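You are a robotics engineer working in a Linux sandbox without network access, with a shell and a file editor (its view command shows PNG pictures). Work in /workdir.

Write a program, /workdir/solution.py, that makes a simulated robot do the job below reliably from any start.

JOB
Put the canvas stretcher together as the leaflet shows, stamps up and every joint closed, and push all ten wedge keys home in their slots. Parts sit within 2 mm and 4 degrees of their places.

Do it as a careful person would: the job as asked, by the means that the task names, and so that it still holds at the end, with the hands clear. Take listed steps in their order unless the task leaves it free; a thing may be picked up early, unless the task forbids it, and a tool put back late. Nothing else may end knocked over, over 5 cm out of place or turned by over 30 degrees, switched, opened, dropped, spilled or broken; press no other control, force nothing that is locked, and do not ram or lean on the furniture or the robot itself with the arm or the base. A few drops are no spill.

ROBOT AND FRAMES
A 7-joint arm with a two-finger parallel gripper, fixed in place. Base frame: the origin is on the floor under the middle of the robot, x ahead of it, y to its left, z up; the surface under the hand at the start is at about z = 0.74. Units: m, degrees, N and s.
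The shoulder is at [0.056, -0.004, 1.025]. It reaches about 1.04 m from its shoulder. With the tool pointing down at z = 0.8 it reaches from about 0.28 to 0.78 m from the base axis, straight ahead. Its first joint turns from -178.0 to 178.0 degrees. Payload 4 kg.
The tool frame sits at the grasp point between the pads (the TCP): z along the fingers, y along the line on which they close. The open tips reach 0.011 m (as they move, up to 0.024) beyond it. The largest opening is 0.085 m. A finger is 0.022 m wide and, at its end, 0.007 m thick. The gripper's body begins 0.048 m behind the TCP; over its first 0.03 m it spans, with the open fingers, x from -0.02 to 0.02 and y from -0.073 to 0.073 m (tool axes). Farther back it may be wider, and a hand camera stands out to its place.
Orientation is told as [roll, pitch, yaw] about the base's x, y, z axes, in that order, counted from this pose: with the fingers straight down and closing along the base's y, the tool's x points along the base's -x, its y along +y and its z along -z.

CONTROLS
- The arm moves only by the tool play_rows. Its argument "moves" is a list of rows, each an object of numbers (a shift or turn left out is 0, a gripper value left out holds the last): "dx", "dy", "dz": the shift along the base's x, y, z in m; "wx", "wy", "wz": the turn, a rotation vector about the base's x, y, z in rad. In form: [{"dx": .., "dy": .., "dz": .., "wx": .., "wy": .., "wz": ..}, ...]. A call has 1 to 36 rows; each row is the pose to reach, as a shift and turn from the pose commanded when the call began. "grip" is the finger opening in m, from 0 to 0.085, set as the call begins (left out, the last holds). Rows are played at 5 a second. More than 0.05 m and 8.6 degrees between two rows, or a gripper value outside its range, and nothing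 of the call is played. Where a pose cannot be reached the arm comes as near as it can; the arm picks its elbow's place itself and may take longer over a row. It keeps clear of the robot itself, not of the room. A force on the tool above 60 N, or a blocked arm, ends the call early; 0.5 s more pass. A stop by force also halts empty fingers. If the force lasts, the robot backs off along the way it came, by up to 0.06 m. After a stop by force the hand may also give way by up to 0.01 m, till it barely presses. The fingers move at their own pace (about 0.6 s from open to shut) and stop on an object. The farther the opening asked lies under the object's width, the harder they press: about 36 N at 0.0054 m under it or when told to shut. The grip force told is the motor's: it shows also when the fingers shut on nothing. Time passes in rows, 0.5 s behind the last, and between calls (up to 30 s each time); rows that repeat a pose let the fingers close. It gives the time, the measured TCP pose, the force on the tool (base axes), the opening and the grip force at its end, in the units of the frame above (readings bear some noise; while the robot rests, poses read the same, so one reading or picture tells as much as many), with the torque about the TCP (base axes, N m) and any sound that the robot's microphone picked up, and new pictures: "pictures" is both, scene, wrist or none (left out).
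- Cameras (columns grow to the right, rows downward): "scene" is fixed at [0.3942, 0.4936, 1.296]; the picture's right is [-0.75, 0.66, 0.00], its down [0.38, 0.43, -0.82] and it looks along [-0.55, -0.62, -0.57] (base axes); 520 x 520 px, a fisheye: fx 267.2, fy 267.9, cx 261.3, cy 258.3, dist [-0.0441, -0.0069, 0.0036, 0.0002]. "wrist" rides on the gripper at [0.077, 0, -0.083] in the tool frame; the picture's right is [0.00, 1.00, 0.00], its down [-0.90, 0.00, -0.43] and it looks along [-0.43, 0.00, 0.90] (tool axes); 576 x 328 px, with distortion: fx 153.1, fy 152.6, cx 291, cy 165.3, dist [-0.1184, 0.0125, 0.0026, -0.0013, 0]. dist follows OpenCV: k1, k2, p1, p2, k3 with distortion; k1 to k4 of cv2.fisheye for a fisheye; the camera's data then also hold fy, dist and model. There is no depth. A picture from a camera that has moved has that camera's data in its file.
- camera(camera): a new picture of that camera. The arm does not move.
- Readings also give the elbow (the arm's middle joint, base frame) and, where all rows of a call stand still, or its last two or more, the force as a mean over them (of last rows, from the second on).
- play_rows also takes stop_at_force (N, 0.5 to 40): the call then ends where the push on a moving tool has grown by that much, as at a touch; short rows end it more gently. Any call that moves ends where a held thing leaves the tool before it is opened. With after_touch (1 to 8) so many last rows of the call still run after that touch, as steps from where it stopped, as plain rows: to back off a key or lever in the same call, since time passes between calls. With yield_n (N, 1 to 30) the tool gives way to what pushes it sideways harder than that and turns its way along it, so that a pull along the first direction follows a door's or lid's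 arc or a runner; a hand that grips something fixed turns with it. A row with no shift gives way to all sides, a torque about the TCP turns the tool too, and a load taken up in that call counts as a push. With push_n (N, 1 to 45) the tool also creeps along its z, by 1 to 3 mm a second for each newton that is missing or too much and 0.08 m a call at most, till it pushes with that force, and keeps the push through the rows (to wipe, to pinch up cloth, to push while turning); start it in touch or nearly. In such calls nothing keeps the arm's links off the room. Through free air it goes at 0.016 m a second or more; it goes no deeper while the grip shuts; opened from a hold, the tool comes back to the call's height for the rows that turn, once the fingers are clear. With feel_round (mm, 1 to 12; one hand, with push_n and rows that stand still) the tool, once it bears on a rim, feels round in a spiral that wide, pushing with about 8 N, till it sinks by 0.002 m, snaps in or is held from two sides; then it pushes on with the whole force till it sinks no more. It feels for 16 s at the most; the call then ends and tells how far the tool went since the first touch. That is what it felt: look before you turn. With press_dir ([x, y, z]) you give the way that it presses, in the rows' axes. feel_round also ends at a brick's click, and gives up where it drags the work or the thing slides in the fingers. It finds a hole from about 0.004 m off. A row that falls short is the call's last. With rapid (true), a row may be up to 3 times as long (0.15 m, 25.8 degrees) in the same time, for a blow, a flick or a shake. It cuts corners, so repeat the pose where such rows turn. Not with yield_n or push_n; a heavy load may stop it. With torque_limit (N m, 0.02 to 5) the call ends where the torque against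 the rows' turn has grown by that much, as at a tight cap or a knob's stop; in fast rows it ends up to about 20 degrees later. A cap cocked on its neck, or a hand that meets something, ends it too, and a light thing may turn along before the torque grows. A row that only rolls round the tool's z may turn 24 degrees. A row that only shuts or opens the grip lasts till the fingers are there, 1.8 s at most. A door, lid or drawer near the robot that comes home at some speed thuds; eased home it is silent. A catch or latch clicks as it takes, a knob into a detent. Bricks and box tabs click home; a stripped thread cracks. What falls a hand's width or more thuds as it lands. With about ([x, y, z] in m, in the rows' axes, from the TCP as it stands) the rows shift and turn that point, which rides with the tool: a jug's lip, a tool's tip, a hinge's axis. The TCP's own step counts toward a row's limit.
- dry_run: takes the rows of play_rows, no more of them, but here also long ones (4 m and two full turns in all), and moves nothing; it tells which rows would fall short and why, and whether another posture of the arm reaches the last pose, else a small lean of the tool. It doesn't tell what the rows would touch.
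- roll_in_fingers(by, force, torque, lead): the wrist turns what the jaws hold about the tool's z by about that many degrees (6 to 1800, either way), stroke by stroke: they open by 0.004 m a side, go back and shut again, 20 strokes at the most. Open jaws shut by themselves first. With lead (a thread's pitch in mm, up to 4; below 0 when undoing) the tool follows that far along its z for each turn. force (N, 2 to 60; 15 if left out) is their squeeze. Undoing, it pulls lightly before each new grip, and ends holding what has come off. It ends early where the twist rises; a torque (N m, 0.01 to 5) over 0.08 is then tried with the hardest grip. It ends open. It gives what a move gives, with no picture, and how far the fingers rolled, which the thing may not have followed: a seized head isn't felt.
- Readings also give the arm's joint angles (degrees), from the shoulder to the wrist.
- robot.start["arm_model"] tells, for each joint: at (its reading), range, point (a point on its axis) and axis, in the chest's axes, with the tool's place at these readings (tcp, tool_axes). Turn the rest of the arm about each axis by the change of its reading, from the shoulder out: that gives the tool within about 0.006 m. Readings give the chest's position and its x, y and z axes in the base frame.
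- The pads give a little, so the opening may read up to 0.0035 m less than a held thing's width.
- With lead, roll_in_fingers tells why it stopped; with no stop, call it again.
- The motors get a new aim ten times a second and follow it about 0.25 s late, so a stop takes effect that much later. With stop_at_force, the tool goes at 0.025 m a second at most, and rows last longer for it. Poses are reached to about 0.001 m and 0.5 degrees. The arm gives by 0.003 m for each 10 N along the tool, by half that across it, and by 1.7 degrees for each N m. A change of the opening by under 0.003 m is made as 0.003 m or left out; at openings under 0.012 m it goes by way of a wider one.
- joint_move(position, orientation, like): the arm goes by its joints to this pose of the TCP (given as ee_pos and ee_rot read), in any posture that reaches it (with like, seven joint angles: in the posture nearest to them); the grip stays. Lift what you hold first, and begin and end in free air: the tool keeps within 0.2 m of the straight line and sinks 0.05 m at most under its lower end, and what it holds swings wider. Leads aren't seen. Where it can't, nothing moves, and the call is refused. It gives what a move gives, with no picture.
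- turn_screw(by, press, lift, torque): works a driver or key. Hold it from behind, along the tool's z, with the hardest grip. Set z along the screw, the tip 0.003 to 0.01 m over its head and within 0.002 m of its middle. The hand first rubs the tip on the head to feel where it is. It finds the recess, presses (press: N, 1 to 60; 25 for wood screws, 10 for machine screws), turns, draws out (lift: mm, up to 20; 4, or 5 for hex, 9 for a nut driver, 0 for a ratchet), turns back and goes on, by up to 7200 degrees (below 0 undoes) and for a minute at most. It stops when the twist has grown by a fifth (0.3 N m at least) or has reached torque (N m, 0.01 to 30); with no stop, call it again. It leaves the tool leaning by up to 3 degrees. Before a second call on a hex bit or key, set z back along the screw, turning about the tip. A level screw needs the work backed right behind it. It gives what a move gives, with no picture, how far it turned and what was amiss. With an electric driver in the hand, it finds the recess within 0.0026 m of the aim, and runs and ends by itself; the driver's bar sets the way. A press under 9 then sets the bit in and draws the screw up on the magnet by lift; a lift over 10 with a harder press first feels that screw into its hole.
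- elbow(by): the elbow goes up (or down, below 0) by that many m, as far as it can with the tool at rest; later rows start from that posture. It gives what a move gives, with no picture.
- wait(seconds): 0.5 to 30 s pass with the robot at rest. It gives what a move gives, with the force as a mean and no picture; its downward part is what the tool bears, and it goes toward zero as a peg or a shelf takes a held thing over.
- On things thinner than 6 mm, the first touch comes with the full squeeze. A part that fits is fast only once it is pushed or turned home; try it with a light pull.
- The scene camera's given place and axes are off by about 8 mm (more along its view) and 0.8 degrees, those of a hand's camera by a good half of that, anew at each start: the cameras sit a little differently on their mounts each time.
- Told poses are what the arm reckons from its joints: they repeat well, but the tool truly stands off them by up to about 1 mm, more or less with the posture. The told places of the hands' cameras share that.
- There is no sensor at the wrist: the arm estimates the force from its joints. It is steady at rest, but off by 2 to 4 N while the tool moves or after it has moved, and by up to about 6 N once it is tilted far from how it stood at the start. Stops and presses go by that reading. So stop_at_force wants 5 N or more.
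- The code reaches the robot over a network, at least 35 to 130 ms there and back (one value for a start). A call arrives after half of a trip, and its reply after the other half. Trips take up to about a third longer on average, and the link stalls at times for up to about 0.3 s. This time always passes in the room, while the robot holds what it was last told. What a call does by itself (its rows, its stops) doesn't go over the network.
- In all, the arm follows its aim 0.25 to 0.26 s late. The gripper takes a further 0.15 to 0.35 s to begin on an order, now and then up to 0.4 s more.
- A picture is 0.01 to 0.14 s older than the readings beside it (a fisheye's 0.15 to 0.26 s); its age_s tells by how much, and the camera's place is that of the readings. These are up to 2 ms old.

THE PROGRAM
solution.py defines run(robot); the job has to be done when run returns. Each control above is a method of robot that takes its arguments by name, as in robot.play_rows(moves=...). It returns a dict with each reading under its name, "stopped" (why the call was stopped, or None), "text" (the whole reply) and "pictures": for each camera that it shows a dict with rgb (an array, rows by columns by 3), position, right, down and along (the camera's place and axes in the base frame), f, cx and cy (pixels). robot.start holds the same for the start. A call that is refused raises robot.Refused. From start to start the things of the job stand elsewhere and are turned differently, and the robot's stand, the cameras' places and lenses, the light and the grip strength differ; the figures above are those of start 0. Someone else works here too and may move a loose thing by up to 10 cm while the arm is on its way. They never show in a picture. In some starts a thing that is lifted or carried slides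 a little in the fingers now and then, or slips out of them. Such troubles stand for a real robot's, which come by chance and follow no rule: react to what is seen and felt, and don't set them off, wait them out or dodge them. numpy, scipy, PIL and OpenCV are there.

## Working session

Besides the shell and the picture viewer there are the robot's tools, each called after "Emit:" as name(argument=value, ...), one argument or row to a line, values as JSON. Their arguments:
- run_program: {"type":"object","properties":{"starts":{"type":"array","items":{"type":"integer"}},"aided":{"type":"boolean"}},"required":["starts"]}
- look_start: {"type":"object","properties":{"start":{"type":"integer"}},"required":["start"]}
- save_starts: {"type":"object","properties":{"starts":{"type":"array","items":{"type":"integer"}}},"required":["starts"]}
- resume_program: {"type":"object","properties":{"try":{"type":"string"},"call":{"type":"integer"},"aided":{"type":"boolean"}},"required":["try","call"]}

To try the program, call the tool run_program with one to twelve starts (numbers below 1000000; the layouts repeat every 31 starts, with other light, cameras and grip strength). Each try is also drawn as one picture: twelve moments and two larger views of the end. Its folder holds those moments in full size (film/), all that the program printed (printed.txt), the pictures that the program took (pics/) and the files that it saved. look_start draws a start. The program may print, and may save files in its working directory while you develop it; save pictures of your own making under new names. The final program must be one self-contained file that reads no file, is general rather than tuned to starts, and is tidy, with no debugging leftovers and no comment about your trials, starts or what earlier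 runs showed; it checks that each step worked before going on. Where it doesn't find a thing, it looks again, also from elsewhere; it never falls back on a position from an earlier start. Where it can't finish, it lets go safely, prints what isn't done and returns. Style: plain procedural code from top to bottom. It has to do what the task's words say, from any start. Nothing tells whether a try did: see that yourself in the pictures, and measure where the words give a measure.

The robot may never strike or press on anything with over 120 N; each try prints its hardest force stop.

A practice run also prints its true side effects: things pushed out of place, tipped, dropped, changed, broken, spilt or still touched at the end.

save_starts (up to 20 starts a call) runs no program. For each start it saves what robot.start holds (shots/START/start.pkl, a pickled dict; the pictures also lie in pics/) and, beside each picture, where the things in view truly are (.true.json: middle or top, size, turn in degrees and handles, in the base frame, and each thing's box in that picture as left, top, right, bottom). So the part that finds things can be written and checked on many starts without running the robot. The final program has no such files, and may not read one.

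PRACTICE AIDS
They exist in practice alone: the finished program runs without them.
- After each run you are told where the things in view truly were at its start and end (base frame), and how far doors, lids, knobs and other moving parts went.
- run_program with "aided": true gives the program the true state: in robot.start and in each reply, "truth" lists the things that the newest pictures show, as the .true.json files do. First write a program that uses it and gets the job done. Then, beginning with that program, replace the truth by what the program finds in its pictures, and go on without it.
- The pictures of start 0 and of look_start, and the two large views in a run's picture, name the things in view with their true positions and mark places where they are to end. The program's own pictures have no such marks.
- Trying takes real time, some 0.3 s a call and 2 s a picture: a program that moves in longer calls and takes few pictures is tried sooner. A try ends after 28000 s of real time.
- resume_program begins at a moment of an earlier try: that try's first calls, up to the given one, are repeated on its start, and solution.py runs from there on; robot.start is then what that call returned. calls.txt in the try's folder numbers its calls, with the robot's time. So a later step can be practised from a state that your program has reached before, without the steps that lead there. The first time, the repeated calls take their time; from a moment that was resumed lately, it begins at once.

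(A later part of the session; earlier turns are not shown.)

View /workdir/v/w.png

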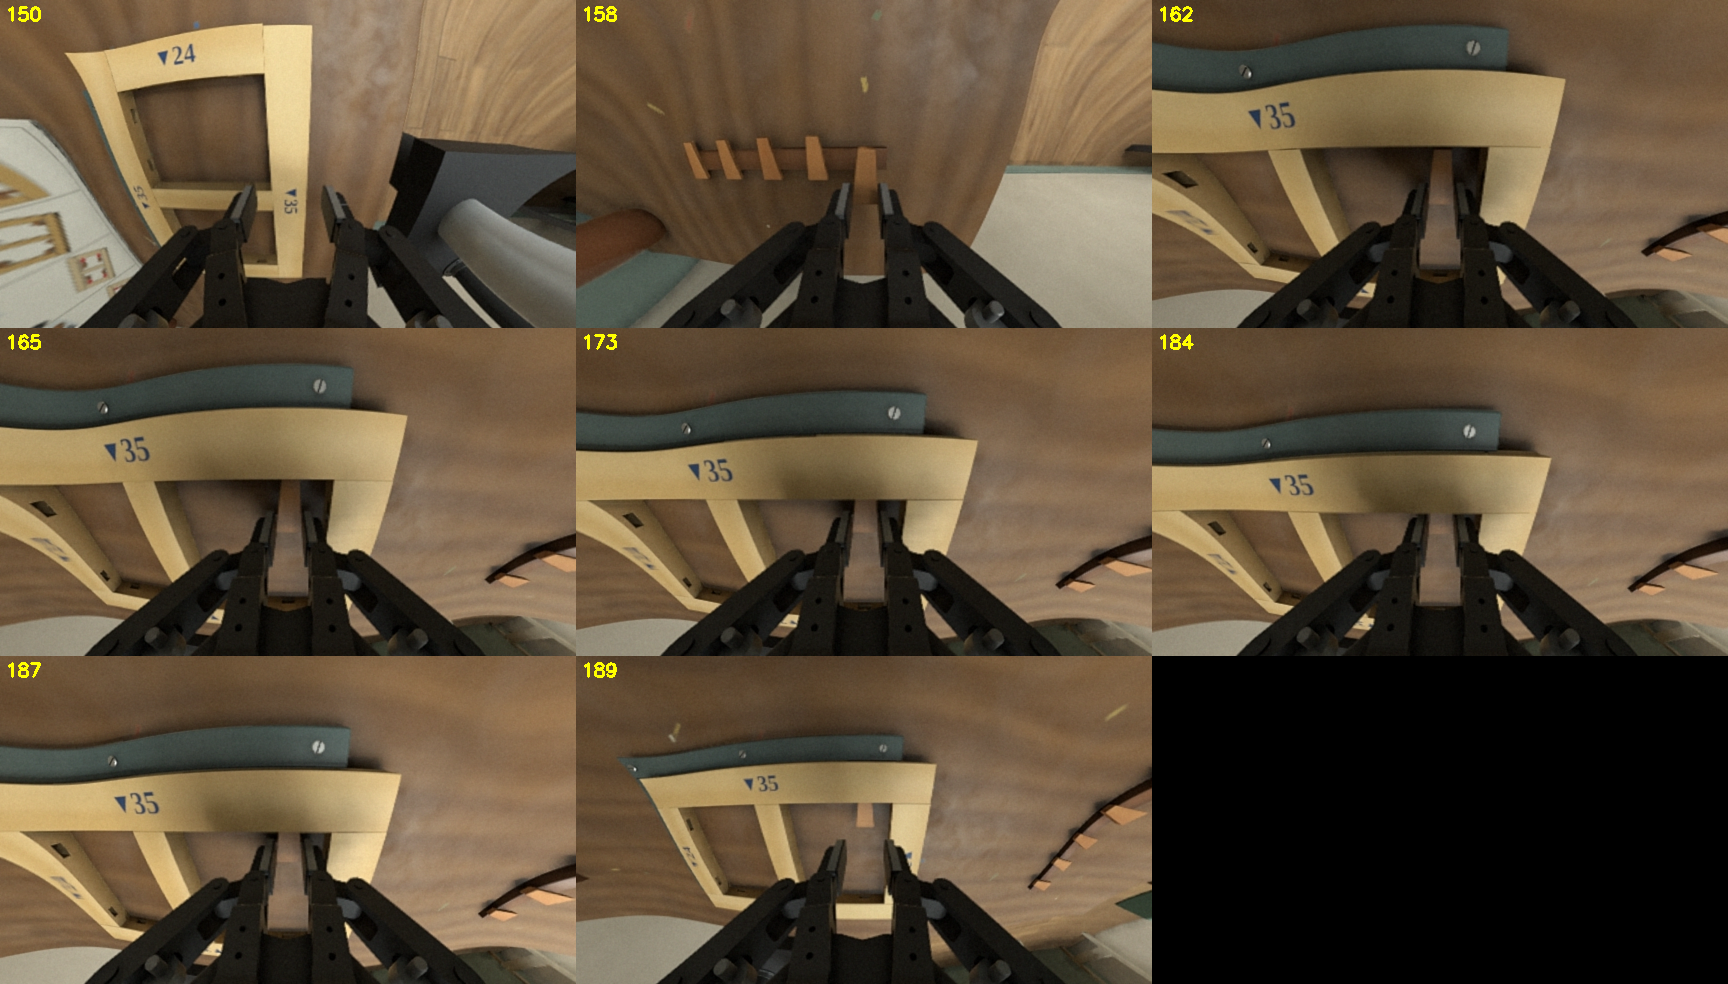

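```bash
cd /workdir; ls; cat base.py; cat vis.py; cat fit0.py; cat m3.py; cat solution.py | tail -60
```

```text
base.py
fit0.py
m1.npy
m2.py
m3.py
m4.py
pics
runs
sheet.py
shots
solution.py
start0
v
vis.py
import numpy as np, cv2, pickle
from scipy.spatial.transform import Rotation as Rot
R0=np.diag([-1.,1.,-1.])
def tool_R(rot): return Rot.from_euler('xyz',rot,degrees=True).as_matrix()@R0
def rot_of(R): return Rot.from_matrix(R@R0.T).as_euler('xyz',degrees=True)
def row(d,w=(0,0,0)): return dict(zip(('dx','dy','dz','wx','wy','wz'),map(float,np.r_[d,w])))
class Arm:
    def __init__(s,robot):
        s.r=robot; s.last=robot.start
    @property
    def p(s): return np.array(s.last['ee_pos'],float)
    @property
    def R(s): return tool_R(s.last['ee_rot'])
    def show(s,t=''):
        l=s.last; print(t,l['clock'],l['ee_pos'],l['ee_rot'],'F',l['contact_force'],'M',l['moment'],'op',l['opening'],l['grasp_force'],(l['stopped'] or '')[:50], l.get('sound') or '', [int(j) for j in l['joint angles']])
    def play(s,rows,t='',**kw):
        s.last=s.r.play_rows(moves=rows,**kw); s.show(t); return s.last
    def go(s,p,yaw=None,step=0.045,hold=0,**kw):
        p=np.array(p,float); y0=s.last['ee_rot'][2]
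        if yaw is None: yaw=y0
        dy=(yaw-y0+180)%360-180
        daz=(np.degrees(np.arctan2(p[1],p[0]-0.06)-np.arctan2(s.p[1],s.p[0]-0.06))+180)%360-180
        j=s.last['joint angles'][6]+dy-daz
        if abs(dy)>20 and abs(j)>185: dy-=360*np.sign(j)
        d=p-s.p
        n=int(max(1,np.ceil(np.linalg.norm(d)/step),np.ceil(abs(dy)/8.3)))
        if n>34:
            s.go(s.p+d/2,y0+dy/2,step); return s.go(p,yaw,step,hold,**kw)
        r0=np.array(s.last['ee_rot'],float)
        rows=[]
        for i in range(n):
            f=(i+1)/n
            rows.append(row(d*f,Rot.from_matrix(tool_R([r0[0]*(1-f),r0[1]*(1-f),y0+dy*f])@s.R.T).as_rotvec()))
        return s.play(rows+rows[-1:]*hold,'go %s %.1f ->'%(p.round(4),yaw),**kw)
    def by(s,d,n=1,hold=0,**kw):
        rows=[row(np.array(d)*(i+1)/n) for i in range(n)]
        return s.play(rows+rows[-1:]*hold,'by %s ->'%(np.array(d)*1000).round(2),**kw)
import numpy as np, cv2, json, glob
def load(f):
    c=json.load(open(f.replace('.png','.json')))
    c={k:(np.array(v,float) if isinstance(v,list) else v) for k,v in c.items()}
    c['rgb']=cv2.imread(f)[:,:,::-1].copy()
    return c
def project(c,P):
    P=np.asarray(P,float)
    d=P-c['position']; X=d@c['right']; Y=d@c['down']; Z=d@c['along']
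    k=c['dist']
    if c['model']=='fisheye':
        r=np.hypot(X,Y); th=np.arctan2(r,Z); t2=th*th
        td=th*(1+t2*(k[0]+t2*(k[1]+t2*(k[2]+t2*k[3]))))
        s=td/np.maximum(r,1e-9); x=X*s; y=Y*s; ok=th<1.3
    else:
        ok=Z>1e-3; Z=np.maximum(Z,1e-3); a=X/Z; b=Y/Z; r2=a*a+b*b
        ok&=r2<9
        g=1+r2*(k[0]+r2*(k[1]+r2*k[4]))
        x=a*g+2*k[2]*a*b+k[3]*(r2+2*a*a); y=b*g+k[2]*(r2+2*b*b)+2*k[3]*a*b
    u=c['f']*x+c['cx']; v=c['fy']*y+c['cy']
    return np.stack([np.where(ok,u,-1e4),np.where(ok,v,-1e4)],-1)
def rect(c,o,ex,ey,w,h,res,interp=cv2.INTER_CUBIC):
    u,v=np.meshgrid((np.arange(w)-w/2)*res,(np.arange(h)-h/2)*res)
    P=np.array(o)+u[...,None]*np.array(ex)+v[...,None]*np.array(ey)
    m=project(c,P).astype(np.float32)
    return cv2.remap(c['rgb'],m[...,0],m[...,1],interp)
def save(f,im): cv2.imwrite(f,np.ascontiguousarray(im[:,:,::-1]))
def grid(im,res,step=0.01,o=(0,0)):
    im=im.copy(); h,w=im.shape[:2]
    for k in range(-60,61):
        x=int(round(w/2+(k*step-o[0])/res)); y=int(round(h/2+(k*step-o[1])/res))
        if 0<=x<w:
            im[:8,x]=(255,255,0); im[8::6,x]=(255,255,0); cv2.putText(im,str(int(round(k*step*1000))),(x+2,18),0,0.4,(255,255,0),1)
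        if 0<=y<h:
            im[y,:8]=(255,255,0); im[y,8::6]=(255,255,0); cv2.putText(im,str(int(round(k*step*1000))),(8,y-2),0,0.4,(255,255,0),1)
    return im
from vis import *
from scipy.optimize import least_squares
from scipy.spatial.transform import Rotation as Rot
from scipy.ndimage import map_coordinates
def corrected(c,m):
    A=np.stack([c['right'],c['down'],c['along']],1)
    u,_,vt=np.linalg.svd(A); A=u@vt
    B=A@Rot.from_rotvec(m[3:6]).as_matrix()
    d=dict(c); d['position']=c['position']+A@m[:3]; d['right'],d['down'],d['along']=B.T
    return d
def place(q,P):
    c,s=np.cos(q[2]),np.sin(q[2])
    return np.stack([q[0]+c*P[:,0]-s*P[:,1],q[1]+s*P[:,0]+c*P[:,1],P[:,2]],1)
def outline(poly,z,step=0.004,skip=()):
    P=[];N=[]
    for i in range(len(poly)):
        if i in skip: continue
        a=np.array(poly[i]);b=np.array(poly[(i+1)%len(poly)]);L=np.linalg.norm(b-a);t=(b-a)/L
        for s in np.linspace(0.003,L-0.003,max(2,int(L/step))):
            P.append([*(a+t*s),z]);N.append([t[1],-t[0],0])
    return np.array(P),np.array(N)
def box(l,w): return [(-l/2,-w/2),(l/2,-w/2),(l/2,w/2),(-l/2,w/2)]
def edges(c,q,P,N,rng):
    g=c['g']; W=place(q,P); uv=project(c,W)
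    T=np.stack([-N[:,1],N[:,0],N[:,2]],1)
    t=project(c,place(q,P+1e-4*T))-uv; n0=project(c,place(q,P+1e-4*N))-uv
    n=np.stack([t[:,1],-t[:,0]],1); n/=np.linalg.norm(n,axis=1,keepdims=True)+1e-12; n*=np.sign((n*n0).sum(1))[:,None]
    s=np.arange(-rng-1,rng+1.01,0.25)
    X=uv[:,None]+s[None,:,None]*n[:,None]
    I=map_coordinates(g,[X[...,1],X[...,0]],order=3,mode='nearest')
    G=I[:,:-4]-I[:,4:]; ss=s[2:-2]
    k=np.clip(G.argmax(1),1,G.shape[1]-2); i=np.arange(len(k))
    a,b,d=G[i,k-1],G[i,k],G[i,k+1]
    off=ss[k]+0.25*np.clip(0.5*(a-d)/(a-2*b+d-1e-9),-1,1)
    r2=((uv[:,0]-c['cx'])/c['f'])**2+((uv[:,1]-c['cy'])/c['f'])**2
    ok=(b>12)&(uv[:,0]>5)&(uv[:,0]<570)&(uv[:,1]>5)&(uv[:,1]<195)&(r2<1.6)&(np.abs(off)<rng)
    return ok,uv+off[:,None]*n,n
if __name__=='__main__':
    ids=[0,5,6,7,8,10,17,18,19,20,21,25,29,37,38,44]
    cs=[load(f'runs/003_start1/pics/{i:03d}_wrist.png') for i in ids]
    for c in cs: c['g']=c['rgb'][...,1].astype(float)
    objs=[([0.57,-0.07,np.radians(-90)],outline(box(.35,.04),.76)),([0.407,0.026,np.radians(18)],outline(box(.16,.04),.76,skip=(1,3))),([0.38,0.249,np.radians(-98)],outline(box(.16,.03),.76))]
    x=np.r_[np.zeros(6),np.concatenate([o[0] for o in objs])]; x0=x.copy()
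    for rng in (10,8,5,3,2,2):
        obs=[]
        for c in cs:
            cc=corrected(c,x[:6])
            for j,(q,(P,N)) in enumerate(objs):
                ok,e,n=edges(cc,x[6+3*j:9+3*j],P,N,rng)
                if ok.sum()>5: obs.append((c,j,P[ok],e[ok],n[ok]))
        def res(x):
            return np.concatenate([((project(corrected(c,x[:6]),place(x[6+3*j:9+3*j],P))-e)*n).sum(1) for c,j,P,e,n in obs]+[(x-x0)[6:]/0.00002])
        r=least_squares(res,x,loss='soft_l1',f_scale=0.5,x_scale=0.001); x=r.x
        print(rng,len(r.fun),np.median(abs(r.fun)),(x[:3]*1000).round(2),np.degrees(x[3:6]).round(2),x[6:].round(4))
    np.save('m1.npy',x)
    for c,j,P,e,n in obs:
        rr=((project(corrected(c,x[:6]),place(x[6+3*j:9+3*j],P))-e)*n).sum(1); print(j,len(rr),np.median(rr).round(2),np.median(abs(rr)).round(2),end=' | ')
from fit0 import *
fs=sorted(glob.glob('runs/004*/pics/*wrist.png'))
cs=[load(f) for f in fs]
for c in cs: c['g']=c['rgb'][...,1].astype(float)
objs=[([0.57,-0.07,np.radians(-90)],outline(box(.35,.04),.76)),([0.407,0.026,np.radians(18)],outline(box(.16,.04),.76,skip=(1,3)))]
x=np.r_[np.zeros(6),np.concatenate([o[0] for o in objs])]; x0=x.copy()
for rng in (8,5,3,2,2):
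    obs=[]
    for i,c in enumerate(cs):
        cc=corrected(c,x[:6])
        for j,(q,(P,N)) in enumerate(objs):
            ok,e,n=edges(cc,x[6+3*j:9+3*j],P,N,rng)
            if ok.sum()>5: obs.append((c,j,P[ok],e[ok],n[ok]))
    def res(x):
        return np.concatenate([((project(corrected(c,x[:6]),place(x[6+3*j:9+3*j],P))-e)*n).sum(1) for c,j,P,e,n in obs]+[(x-x0)[6:]/0.002])
    r=least_squares(res,x,loss='soft_l1',f_scale=0.5,x_scale=0.001); x=r.x
    print(rng,len(r.fun),np.median(abs(r.fun)),(x[:3]*1000).round(2),np.degrees(x[3:6]).round(2),x[6:].round(4))
np.save('m1.npy',x)
for c,j,P,e,n in obs:
    if j: continue
    f=lambda q:((project(corrected(c,x[:6]),place(q,P))-e)*n).sum(1)
    r=least_squares(f,x[6:9],loss='soft_l1',f_scale=0.5,x_scale=0.001)
    print(c['position'],len(P),((r.x-x[6:9])*[1000,1000,57.3]).round(2),np.median(abs(r.fun)).round(2))
out=[]
for i in (2,4,8):
    out.append(grid(rect(corrected(cs[i],x[:6]),[0.53,0.03,0.752],[0,-1,0],[-1,0,0],800,800,0.0003),0.0003,0.02,o=(-0.03,-0.53)))
save('v/a.png',np.hstack(out))
import numpy as np, cv2, pickle
from scipy.spatial.transform import Rotation as Rot
R0=np.diag([-1.,1.,-1.])
def tool_R(rot): return Rot.from_euler('xyz',rot,degrees=True).as_matrix()@R0
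def rot_of(R): return Rot.from_matrix(R@R0.T).as_euler('xyz',degrees=True)
def row(d,w=(0,0,0)): return dict(zip(('dx','dy','dz','wx','wy','wz'),map(float,np.r_[d,w])))
class Arm:
    def __init__(s,robot):
        s.r=robot; s.last=robot.start
    @property
    def p(s): return np.array(s.last['ee_pos'],float)
    @property
    def R(s): return tool_R(s.last['ee_rot'])
    def show(s,t=''):
        l=s.last; print(t,l['clock'],l['ee_pos'],l['ee_rot'],'F',l['contact_force'],'M',l['moment'],'op',l['opening'],l['grasp_force'],(l['stopped'] or '')[:50], l.get('sound') or '', [int(j) for j in l['joint angles']])
    def play(s,rows,t='',**kw):
        s.last=s.r.play_rows(moves=rows,**kw); s.show(t); return s.last
    def go(s,p,yaw=None,step=0.045,hold=0,**kw):
        p=np.array(p,float); y0=s.last['ee_rot'][2]
        if yaw is None: yaw=y0
        dy=(yaw-y0+180)%360-180
        daz=(np.degrees(np.arctan2(p[1],p[0]-0.06)-np.arctan2(s.p[1],s.p[0]-0.06))+180)%360-180
        j=s.last['joint angles'][6]+dy-daz
        if abs(dy)>20 and abs(j)>185: dy-=360*np.sign(j)
        d=p-s.p
        n=int(max(1,np.ceil(np.linalg.norm(d)/step),np.ceil(abs(dy)/8.3)))
        if n>34:
            s.go(s.p+d/2,y0+dy/2,step); return s.go(p,yaw,step,hold,**kw)
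        r0=np.array(s.last['ee_rot'],float)
        rows=[]
        for i in range(n):
            f=(i+1)/n
            rows.append(row(d*f,Rot.from_matrix(tool_R([r0[0]*(1-f),r0[1]*(1-f),y0+dy*f])@s.R.T).as_rotvec()))
        return s.play(rows+rows[-1:]*hold,'go %s %.1f ->'%(p.round(4),yaw),**kw)
    def by(s,d,n=1,hold=0,**kw):
        rows=[row(np.array(d)*(i+1)/n) for i in range(n)]
        return s.play(rows+rows[-1:]*hold,'by %s ->'%(np.array(d)*1000).round(2),**kw)
def run(robot):
    a=Arm(robot); a.show()
    a.by([-0.003,0,0]); a.by([0,0,0],hold=3,grip=0.052); a.by([0,0,0.06],2,pictures='wrist')
    def setz(z):
        for k in range(6):
            e=z-a.p[2]
            if abs(e)<0.00025: break
            a.by([0,0,e])
    def pick(x):
        a.go([x,0.422,0.82],90,grip=0.032)
        a.go([x,0.422,0.777],90); a.go([x,0.422,0.777],90)
        a.by([0,0,-0.012],2,stop_at_force=5); z0=a.p[2]; a.by([0,0,0.001]);
        a.by([0,0,0],hold=4,grip=0.0); h=a.p[2]-z0; a.by([0,0,0.04],2,pictures='wrist')
    pick(0.413)
    a.go([0.505,-0.1775,0.81],180); a.go([0.505,-0.1775,0.77],180)
    a.by([0,0,-0.012],2,stop_at_force=5,pictures='wrist'); z0=a.p[2]
    a.by([0,0,0.0043]); setz(z0+0.0043)
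    for k in range(20):
        a.by([0.002,0,0],pictures='wrist' if k in (1,8) else 'none')
        if a.last['contact_force'][0]<-12: break
    print(a.last['text'])
    a.by([-0.008,0,0],2,hold=1,pictures='wrist');a.by([-0.004,0,0],2,hold=1);a.by([-0.004,0,0],2,hold=1,pictures='wrist')
    a.by([0,0,0],hold=3,grip=0.03); a.by([0,0,0.06],2,pictures='wrist')
```

```bash
cd /workdir; ls runs; ls shots/1 shots/1/pics; cat shots/1/pics/*wrist*.true.json | head -150; cat runs/010_start1/printed.txt | tail -70
```

```text
002_start1
003_start1
004_start1
005_start1
006_start1
007_start1
008_start1
009_start1
010_start1
shots/1:
pics
start.pkl

shots/1/pics:
000_scene.json
000_scene.png
000_scene.true.json
000_wrist.json
000_wrist.png
000_wrist.true.json
{"time_s": 0.0, "things": [{"name": "short stretcher bar", "centre": [0.407, 0.026, 0.75], "size": [0.24, 0.04, 0.02], "yaw": 18.0, "tilt": 0, "foot_top_z": [0.74, 0.76], "box": [237, 53, 291, 155]}, {"name": "short stretcher bar", "centre": [0.449, -0.415, 0.75], "size": [0.24, 0.04, 0.02], "yaw": 6.0, "tilt": 0, "foot_top_z": [0.74, 0.76], "box": [98, 85, 151, 170]}, {"name": "crossbar", "centre": [0.38, 0.249, 0.75], "size": [0.196, 0.03, 0.02], "yaw": -98.0, "tilt": 0, "foot_top_z": [0.74, 0.76], "box": [319, 84, 397, 111]}, {"name": "long stretcher bar", "centre": [0.469, -0.324, 0.75], "size": [0.35, 0.04, 0.02], "yaw": 172.0, "tilt": 0, "foot_top_z": [0.74, 0.76], "box": [122, 65, 176, 191]}, {"name": "wedge key", "centre": [0.413, 0.407, 0.751], "size": [0.022, 0.048, 0.005], "yaw": 180.0, "tilt": 0, "foot_top_z": [0.749, 0.754], "box": [406, 110, 423, 120]}, {"name": "wedge key", "centre": [0.396, -0.511, 0.751], "size": [0.022, 0.048, 0.005], "yaw": -20.0, "tilt": 0, "foot_top_z": [0.749, 0.754], "box": [88, 112,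 104, 124]}, {"name": "wedge key", "centre": [0.465, 0.407, 0.751], "size": [0.022, 0.048, 0.005], "yaw": 180.0, "tilt": 0, "foot_top_z": [0.749, 0.754], "box": [401, 129, 419, 138]}, {"name": "wedge key", "centre": [0.445, -0.528, 0.751], "size": [0.022, 0.048, 0.005], "yaw": -20.0, "tilt": 0, "foot_top_z": [0.749, 0.754], "box": [91, 128, 106, 140]}, {"name": "wedge key", "centre": [0.517, 0.407, 0.751], "size": [0.022, 0.048, 0.005], "yaw": 180.0, "tilt": 0, "foot_top_z": [0.749, 0.754], "box": [397, 148, 414, 156]}, {"name": "wedge key", "centre": [0.494, -0.546, 0.751], "size": [0.022, 0.048, 0.005], "yaw": -20.0, "tilt": 0, "foot_top_z": [0.749, 0.754], "box": [94, 143, 108, 153]}, {"name": "wedge key", "centre": [0.569, 0.407, 0.751], "size": [0.022, 0.048, 0.005], "yaw": 180.0, "tilt": 0, "foot_top_z": [0.749, 0.754], "box": [392, 164, 408, 171]}, {"name": "wedge key", "centre": [0.543, -0.564, 0.751], "size": [0.022, 0.048, 0.005], "yaw": -20.0, "tilt": 0, "foot_top_z": [0.749, 0.754], "box": [97, 158, 110, 166]}, {"name": "wedge key", "centre": [0.621, 0.407, 0.751], "size": [0.022, 0.048, 0.005], "yaw": 180.0, "tilt": 0, "foot_top_z": [0.749, 0.754], "box": [388, 180, 403, 186]}, {"name": "wedge key", "centre": [0.591, -0.581, 0.751], "size": [0.022, 0.048, 0.005], "yaw": -20.0, "tilt": 0, "foot_top_z": [0.749, 0.754], "box": [100, 170, 113, 179]}, {"name": "long stretcher bar", "centre": [0.57, -0.07, 0.75], "size": [0.35, 0.04, 0.02], "yaw": -90.0, "tilt": 0, "foot_top_z": [0.74, 0.76], "box": [178, 161, 299, 177]}, {"name": "leaflet", "centre": [0.81, 0.028, 0.873], "size": [0.42, 0.193, 0.265], "yaw": -89.0, "tilt": 0, "foot_top_z": [0.74, 1.005], "box": [206, 205, 356, 296]}]} 146.5 [0.371, -0.1136, 0.7653] [0.7, -0.1, 89.9] F [-4.9, -0.4, 2.4] M [0.07, 0.2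, 0.03] op 0.0401 25.7   [-9, 34, 13, 128, -22, 20, -47]
by [-3.  0.  0.] -> 147.3 [0.3708, -0.1136, 0.7655] [0.3, -0.1, 89.9] F [-0.2, -1.1, 1.5] M [0.42, 0.28, 0.15] op 0.0401 25.8   [-10, 34, 13, 128, -22, 19, -47]
by [0 0 0] -> 149.2 [0.3708, -0.1136, 0.7655] [0.3, -0.1, 89.9] F [0.5, -0.8, 0.9] M [0.26, 0.23, 0.16] op 0.0524 0.1   [-10, 34, 13, 128, -22, 19, -47]
by [ 0.  0. 60.] -> 150.3 [0.3702, -0.114, 0.8256] [0.2, -0.1, 89.9] F [0.4, -0.2, 0.4] M [0.18, 0.1, -0.06] op 0.0524 0.0   [-5, 25, 18, 126, -15, 31, -53]
go [0.413 0.422 0.82 ] 90.0 -> 154.1 [0.414, 0.4211, 0.8199] [-0.2, 0.2, 89.9] F [0.2, -0.2, -1.1] M [0.02, 0.07, -0.12] op 0.0323 0.0   [62, 46, 21, 82, -19, 54, -125]
go [0.413 0.422 0.777] 90.0 -> 155.6 [0.4121, 0.4231, 0.7775] [0.1, 0.0, 90.0] F [1.0, 0.0, -0.7] M [0.11, 0.12, 0.0] op 0.0323 0.0   [61, 50, 20, 83, -20, 49, -124]
go [0.413 0.422 0.777] 90.0 -> 156.3 [0.4132, 0.422, 0.7773] [0.1, 0.0, 90.0] F [0.9, 0.5, -0.7] M [-0.02, 0.14, 0.03] op 0.0323 0.1   [61, 50, 20, 83, -20, 49, -124]
by [  0.   0. -12.] -> 157.6 [0.4129, 0.422, 0.7705] [0.1, 0.1, 90.0] F [0.8, -0.3, 0.7] M [0.01, 0.21, 0.04] op 0.0323 0.0 stopped in row 2: the force on the tool changed by  [61, 50, 20, 83, -20, 49, -124]
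by [0. 0. 1.] -> 158.3 [0.4128, 0.422, 0.7716] [0.1, 0.1, 90.0] F [0.8, -0.1, -0.1] M [0.09, 0.18, 0.01] op 0.0323 0.1   [61, 50, 20, 83, -20, 49, -124]
by [0 0 0] -> 160.3 [0.4128, 0.422, 0.7716] [0.1, 0.1, 90.0] F [0.9, -0.1, 0.0] M [0.07, 0.17, 0.02] op 0.0221 25.3   [61, 50, 20, 83, -20, 49, -124]
by [ 0.  0. 40.] -> 161.2 [0.4134, 0.4218, 0.8117] [0.1, 0.0, 90.0] F [0.0, -0.1, -1.4] M [0.22, 0.4, -0.12] op 0.0221 25.0   [62, 47, 21, 82, -19, 53, -125]
go [ 0.505  -0.1775  0.81  ] 180.0 -> 164.6 [0.505, -0.1776, 0.8093] [-0.2, -0.1, 180.0] F [-0.1, 0.8, 0.0] M [0.01, 0.03, -0.12] op 0.0221 26.4   [-26, 39, -7, 97, 7, 43, 15]
go [ 0.505  -0.1775  0.77  ] 180.0 -> 165.5 [0.5043, -0.1777, 0.7699] [0.1, 0.0, -179.6] F [0.4, 1.0, -0.4] M [-0.08, 0.37, -0.1] op 0.0221 26.2   [-26, 43, -6, 99, 7, 37, 15]
by [  0.   0. -12.] -> 166.8 [0.5043, -0.1772, 0.7629] [0.1, 0.0, -179.6] F [0.2, 0.3, 0.2] M [0.05, 0.22, -0.07] op 0.0221 25.7 stopped in row 2: the force on the tool changed by  [-26, 44, -6, 99, 8, 36, 15]
by [0.  0.  4.3] -> 167.7 [0.5048, -0.1771, 0.767] [0.1, 0.1, -179.6] F [-0.7, 0.6, 0.0] M [0.08, 0.15, -0.02] op 0.0221 26.1   [-26, 44, -6, 99, 7, 36, 15]
by [2. 0. 0.] -> 168.4 [0.5069, -0.1765, 0.7671] [0.1, 0.0, -179.6] F [-0.6, 0.6, 0.2] M [0.03, 0.06, -0.01] op 0.0221 26.1   [-25, 44, -6, 99, 7, 37, 15]
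by [2. 0. 0.] -> 169.2 [0.5086, -0.1771, 0.7664] [0.1, 0.0, -179.6] F [-1.0, 0.4, 0.6] M [0.0, -0.07, -0.12] op 0.0221 25.9   [-25, 44, -6, 98, 7, 37, 15]
by [2. 0. 0.] -> 169.9 [0.5108, -0.1767, 0.7666] [0.1, 0.0, -179.6] F [-1.0, 0.2, 0.8] M [0.07, -0.15, -0.11] op 0.0221 25.5   [-25, 44, -6, 98, 7, 37, 15]
by [2. 0. 0.] -> 170.7 [0.513, -0.1775, 0.7675] [0.1, 0.0, -179.6] F [-1.1, -0.3, 0.5] M [0.15, -0.15, -0.22] op 0.0221 25.8   [-25, 44, -6, 97, 7, 37, 15]
by [2. 0. 0.] -> 171.4 [0.5151, -0.1769, 0.7673] [0.1, 0.0, -179.6] F [-0.9, -0.2, 0.7] M [0.25, -0.02, -0.14] op 0.0221 25.5   [-25, 44, -6, 97, 7, 38, 15]
by [2. 0. 0.] -> 172.2 [0.517, -0.1775, 0.7673] [0.1, 0.0, -179.6] F [-1.0, -0.3, 0.9] M [0.23, -0.02, -0.08] op 0.0221 25.3   [-25, 45, -6, 97, 7, 38, 15]
by [2. 0. 0.] -> 172.9 [0.519, -0.177, 0.767] [0.1, 0.0, -179.6] F [-0.5, -0.1, 0.8] M [0.14, 0.07, -0.08] op 0.0221 25.9   [-25, 45, -6, 96, 7, 38, 15]
by [2. 0. 0.] -> 173.7 [0.5209, -0.1766, 0.7669] [0.1, 0.0, -179.6] F [-0.6, -0.4, 0.4] M [0.2, 0.02, -0.02] op 0.0221 25.9   [-25, 45, -6, 96, 7, 38, 14]
by [2. 0. 0.] -> 174.4 [0.5232, -0.1774, 0.7669] [0.1, 0.1, -179.6] F [-0.3, -0.2, 0.9] M [0.28, 0.04, -0.01] op 0.0221 26.3   [-25, 45, -6, 95, 7, 39, 15]
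by [2. 0. 0.] -> 175.2 [0.5245, -0.177, 0.767] [0.1, 0.0, -179.6] F [-0.4, -0.1, 0.8] M [0.19, 0.03, -0.06] op 0.0221 25.6   [-25, 45, -6, 95, 7, 39, 14]
by [2. 0. 0.] -> 175.9 [0.5265, -0.1768, 0.767] [0.1, 0.0, -179.6] F [-0.5, 0.0, 0.6] M [0.16, 0.03, 0.03] op 0.0221 26.1   [-24, 45, -6, 95, 7, 39, 14]
by [2. 0. 0.] -> 176.7 [0.5285, -0.1772, 0.7668] [0.1, 0.0, -179.6] F [-0.8, 0.1, 0.8] M [0.2, 0.0, 0.05] op 0.0221 25.4   [-24, 46, -6, 94, 7, 39, 14]
by [2. 0. 0.] -> 177.4 [0.5311, -0.1768, 0.7668] [0.1, 0.0, -179.6] F [-0.8, 0.0, 0.5] M [0.19, -0.13, -0.1] op 0.0221 26.3   [-24, 46, -6, 94, 7, 39, 14]
by [2. 0. 0.] -> 178.2 [0.5322, -0.177, 0.7667] [0.1, 0.0, -179.7] F [-1.1, -0.5, 0.6] M [0.14, -0.02, -0.09] op 0.0221 25.7   [-24, 46, -6, 94, 7, 40, 14]
by [2. 0. 0.] -> 178.9 [0.5323, -0.1772, 0.7661] [0.0, -0.4, -179.6] F [-5.3, 0.1, 1.4] M [0.25, 0.04, -0.02] op 0.0221 25.8   [-24, 46, -6, 93, 7, 40, 14]
by [2. 0. 0.] -> 179.7 [0.5323, -0.1772, 0.7661] [0.0, -0.6, -179.6] F [-6.8, 0.1, 1.8] M [0.26, 0.07, 0.0] op 0.0221 26.1   [-24, 46, -6, 93, 7, 41, 14]
by [2. 0. 0.] -> 180.4 [0.5324, -0.1772, 0.766] [0.0, -0.8, -179.7] F [-9.2, -0.2, 2.9] M [0.27, 0.12, -0.01] op 0.0221 25.9   [-24, 46, -6, 92, 7, 41, 14]
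by [2. 0. 0.] -> 181.2 [0.5326, -0.1773, 0.7658] [0.0, -1.2, -179.7] F [-11.8, -0.2, 3.7] M [0.2, 0.19, -0.03] op 0.0221 25.9   [-24, 47, -6, 92, 7, 42, 14]
by [2. 0. 0.] -> 182.2 [0.5341, -0.1779, 0.7654] [0.0, -1.3, -179.8] F [-12.8, -0.1, 4.2] M [0.16, 0.4, -0.1] op 0.0221 25.6   [-24, 47, -6, 92, 7, 42, 14]
clock: 182.2
ee_pos: [0.5341, -0.1779, 0.7654]
ee_rot: [0.0, -1.3, -179.8]
contact_force: [-12.8, -0.1, 4.2]
moment: [0.16, 0.4, -0.1]
opening: 0.0221
grasp_force: 25.6
joint angles: [-24.3, 47.3, -6.3, 92.0, 7.5, 42.4, 14.5]
elbow: [0.3389, -0.132, 1.3111]
joints allow a turn about the tool's z of: [240.0, -200.0]
chest position: [-0.0004, 0.0, 1.0246]
chest axes: [[1.0, 0.0, 0.0003], [0.0, 1.0, 0.0], [-0.0003, 0.0, 1.0]]
by [-8.  0.  0.] -> 183.3 [0.5337, -0.1772, 0.7668] [0.2, -0.1, -179.7] F [-2.7, -0.8, 0.4] M [0.14, 0.08, -0.11] op 0.0221 26.1   [-24, 46, -6, 93, 7, 40, 14]
by [-4.  0.  0.] -> 184.5 [0.531, -0.1773, 0.7667] [0.1, 0.0, -179.6] F [1.3, 0.3, 0.4] M [0.06, 0.16, 0.02] op 0.0221 25.3   [-24, 46, -6, 94, 7, 39, 14]
by [-4.  0.  0.] -> 185.6 [0.5267, -0.1771, 0.7673] [0.1, 0.0, -179.6] F [1.0, 0.1, 0.0] M [0.04, 0.17, -0.06] op 0.0221 25.4   [-24, 45, -6, 95, 7, 39, 14]
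by [0 0 0] -> 187.4 [0.5269, -0.1771, 0.7673] [0.1, 0.0, -179.6] F [1.0, 0.0, 0.6] M [0.02, 0.14, -0.04] op 0.0303 0.0   [-24, 45, -6, 95, 7, 39, 14]
by [ 0.  0. 60.] -> 188.3 [0.5263, -0.1779, 0.8272] [0.1, 0.0, -179.7] F [1.0, -0.7, -0.6] M [0.33, 0.21, -0.13] op 0.0303 0.0   [-25, 39, -7, 92, 6, 47, 15]
```

View /workdir/start0/pics/000_scene.png

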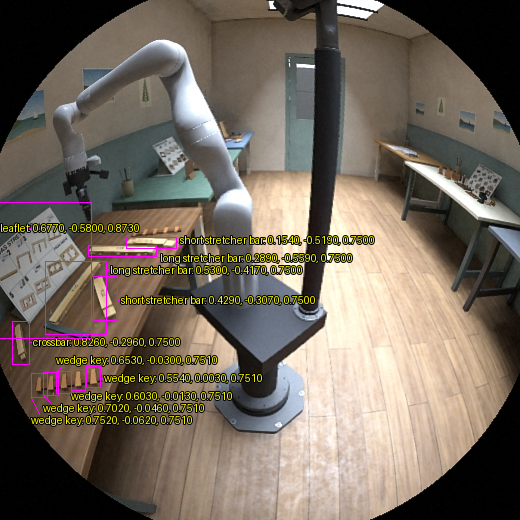

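View /workdir/start0/pics/000_wrist.png

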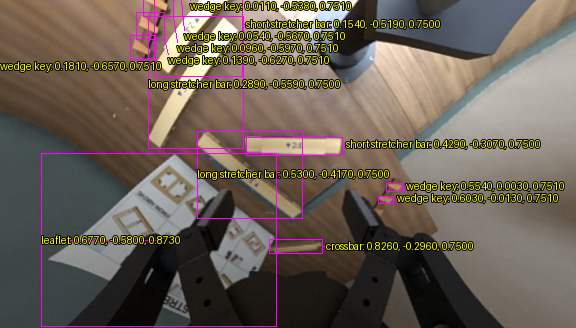

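```bash
cd /workdir; ls v pics runs/010_start1 runs/010_start1/pics runs/002_start1/pics; cat runs/010_start1/calls.txt | tail -5
```

```text
pics:

runs/002_start1/pics:
000_scene.json
000_scene.png
000_wrist.json
000_wrist.png
001_wrist.json
001_wrist.png
002_wrist.json
002_wrist.png
003_wrist.json
003_wrist.png
005_wrist.json
005_wrist.png
006_wrist.json
006_wrist.png
007_wrist.json
007_wrist.png
008_wrist.json
008_wrist.png
010_wrist.json
010_wrist.png
011_wrist.json
011_wrist.png
012_wrist.json
012_wrist.png
013_scene.json
013_scene.png
013_wrist.json
013_wrist.png

runs/010_start1:
calls.txt
film
film.png
pics
printed.txt
solution.py

runs/010_start1/pics:
150_wrist.json
150_wrist.png
158_wrist.json
158_wrist.png
162_wrist.json
162_wrist.png
165_wrist.json
165_wrist.png
173_wrist.json
173_wrist.png
184_wrist.json
184_wrist.png
187_wrist.json
187_wrist.png
189_wrist.json
189_wrist.png

v:
a.png
b.png
la.png
lb.png
lc.png
s.png
w.png
w0.png
153 183.3 s play_rows
154 184.5 s play_rows
155 185.6 s play_rows
156 187.4 s play_rows
157 188.3 s play_rows
```

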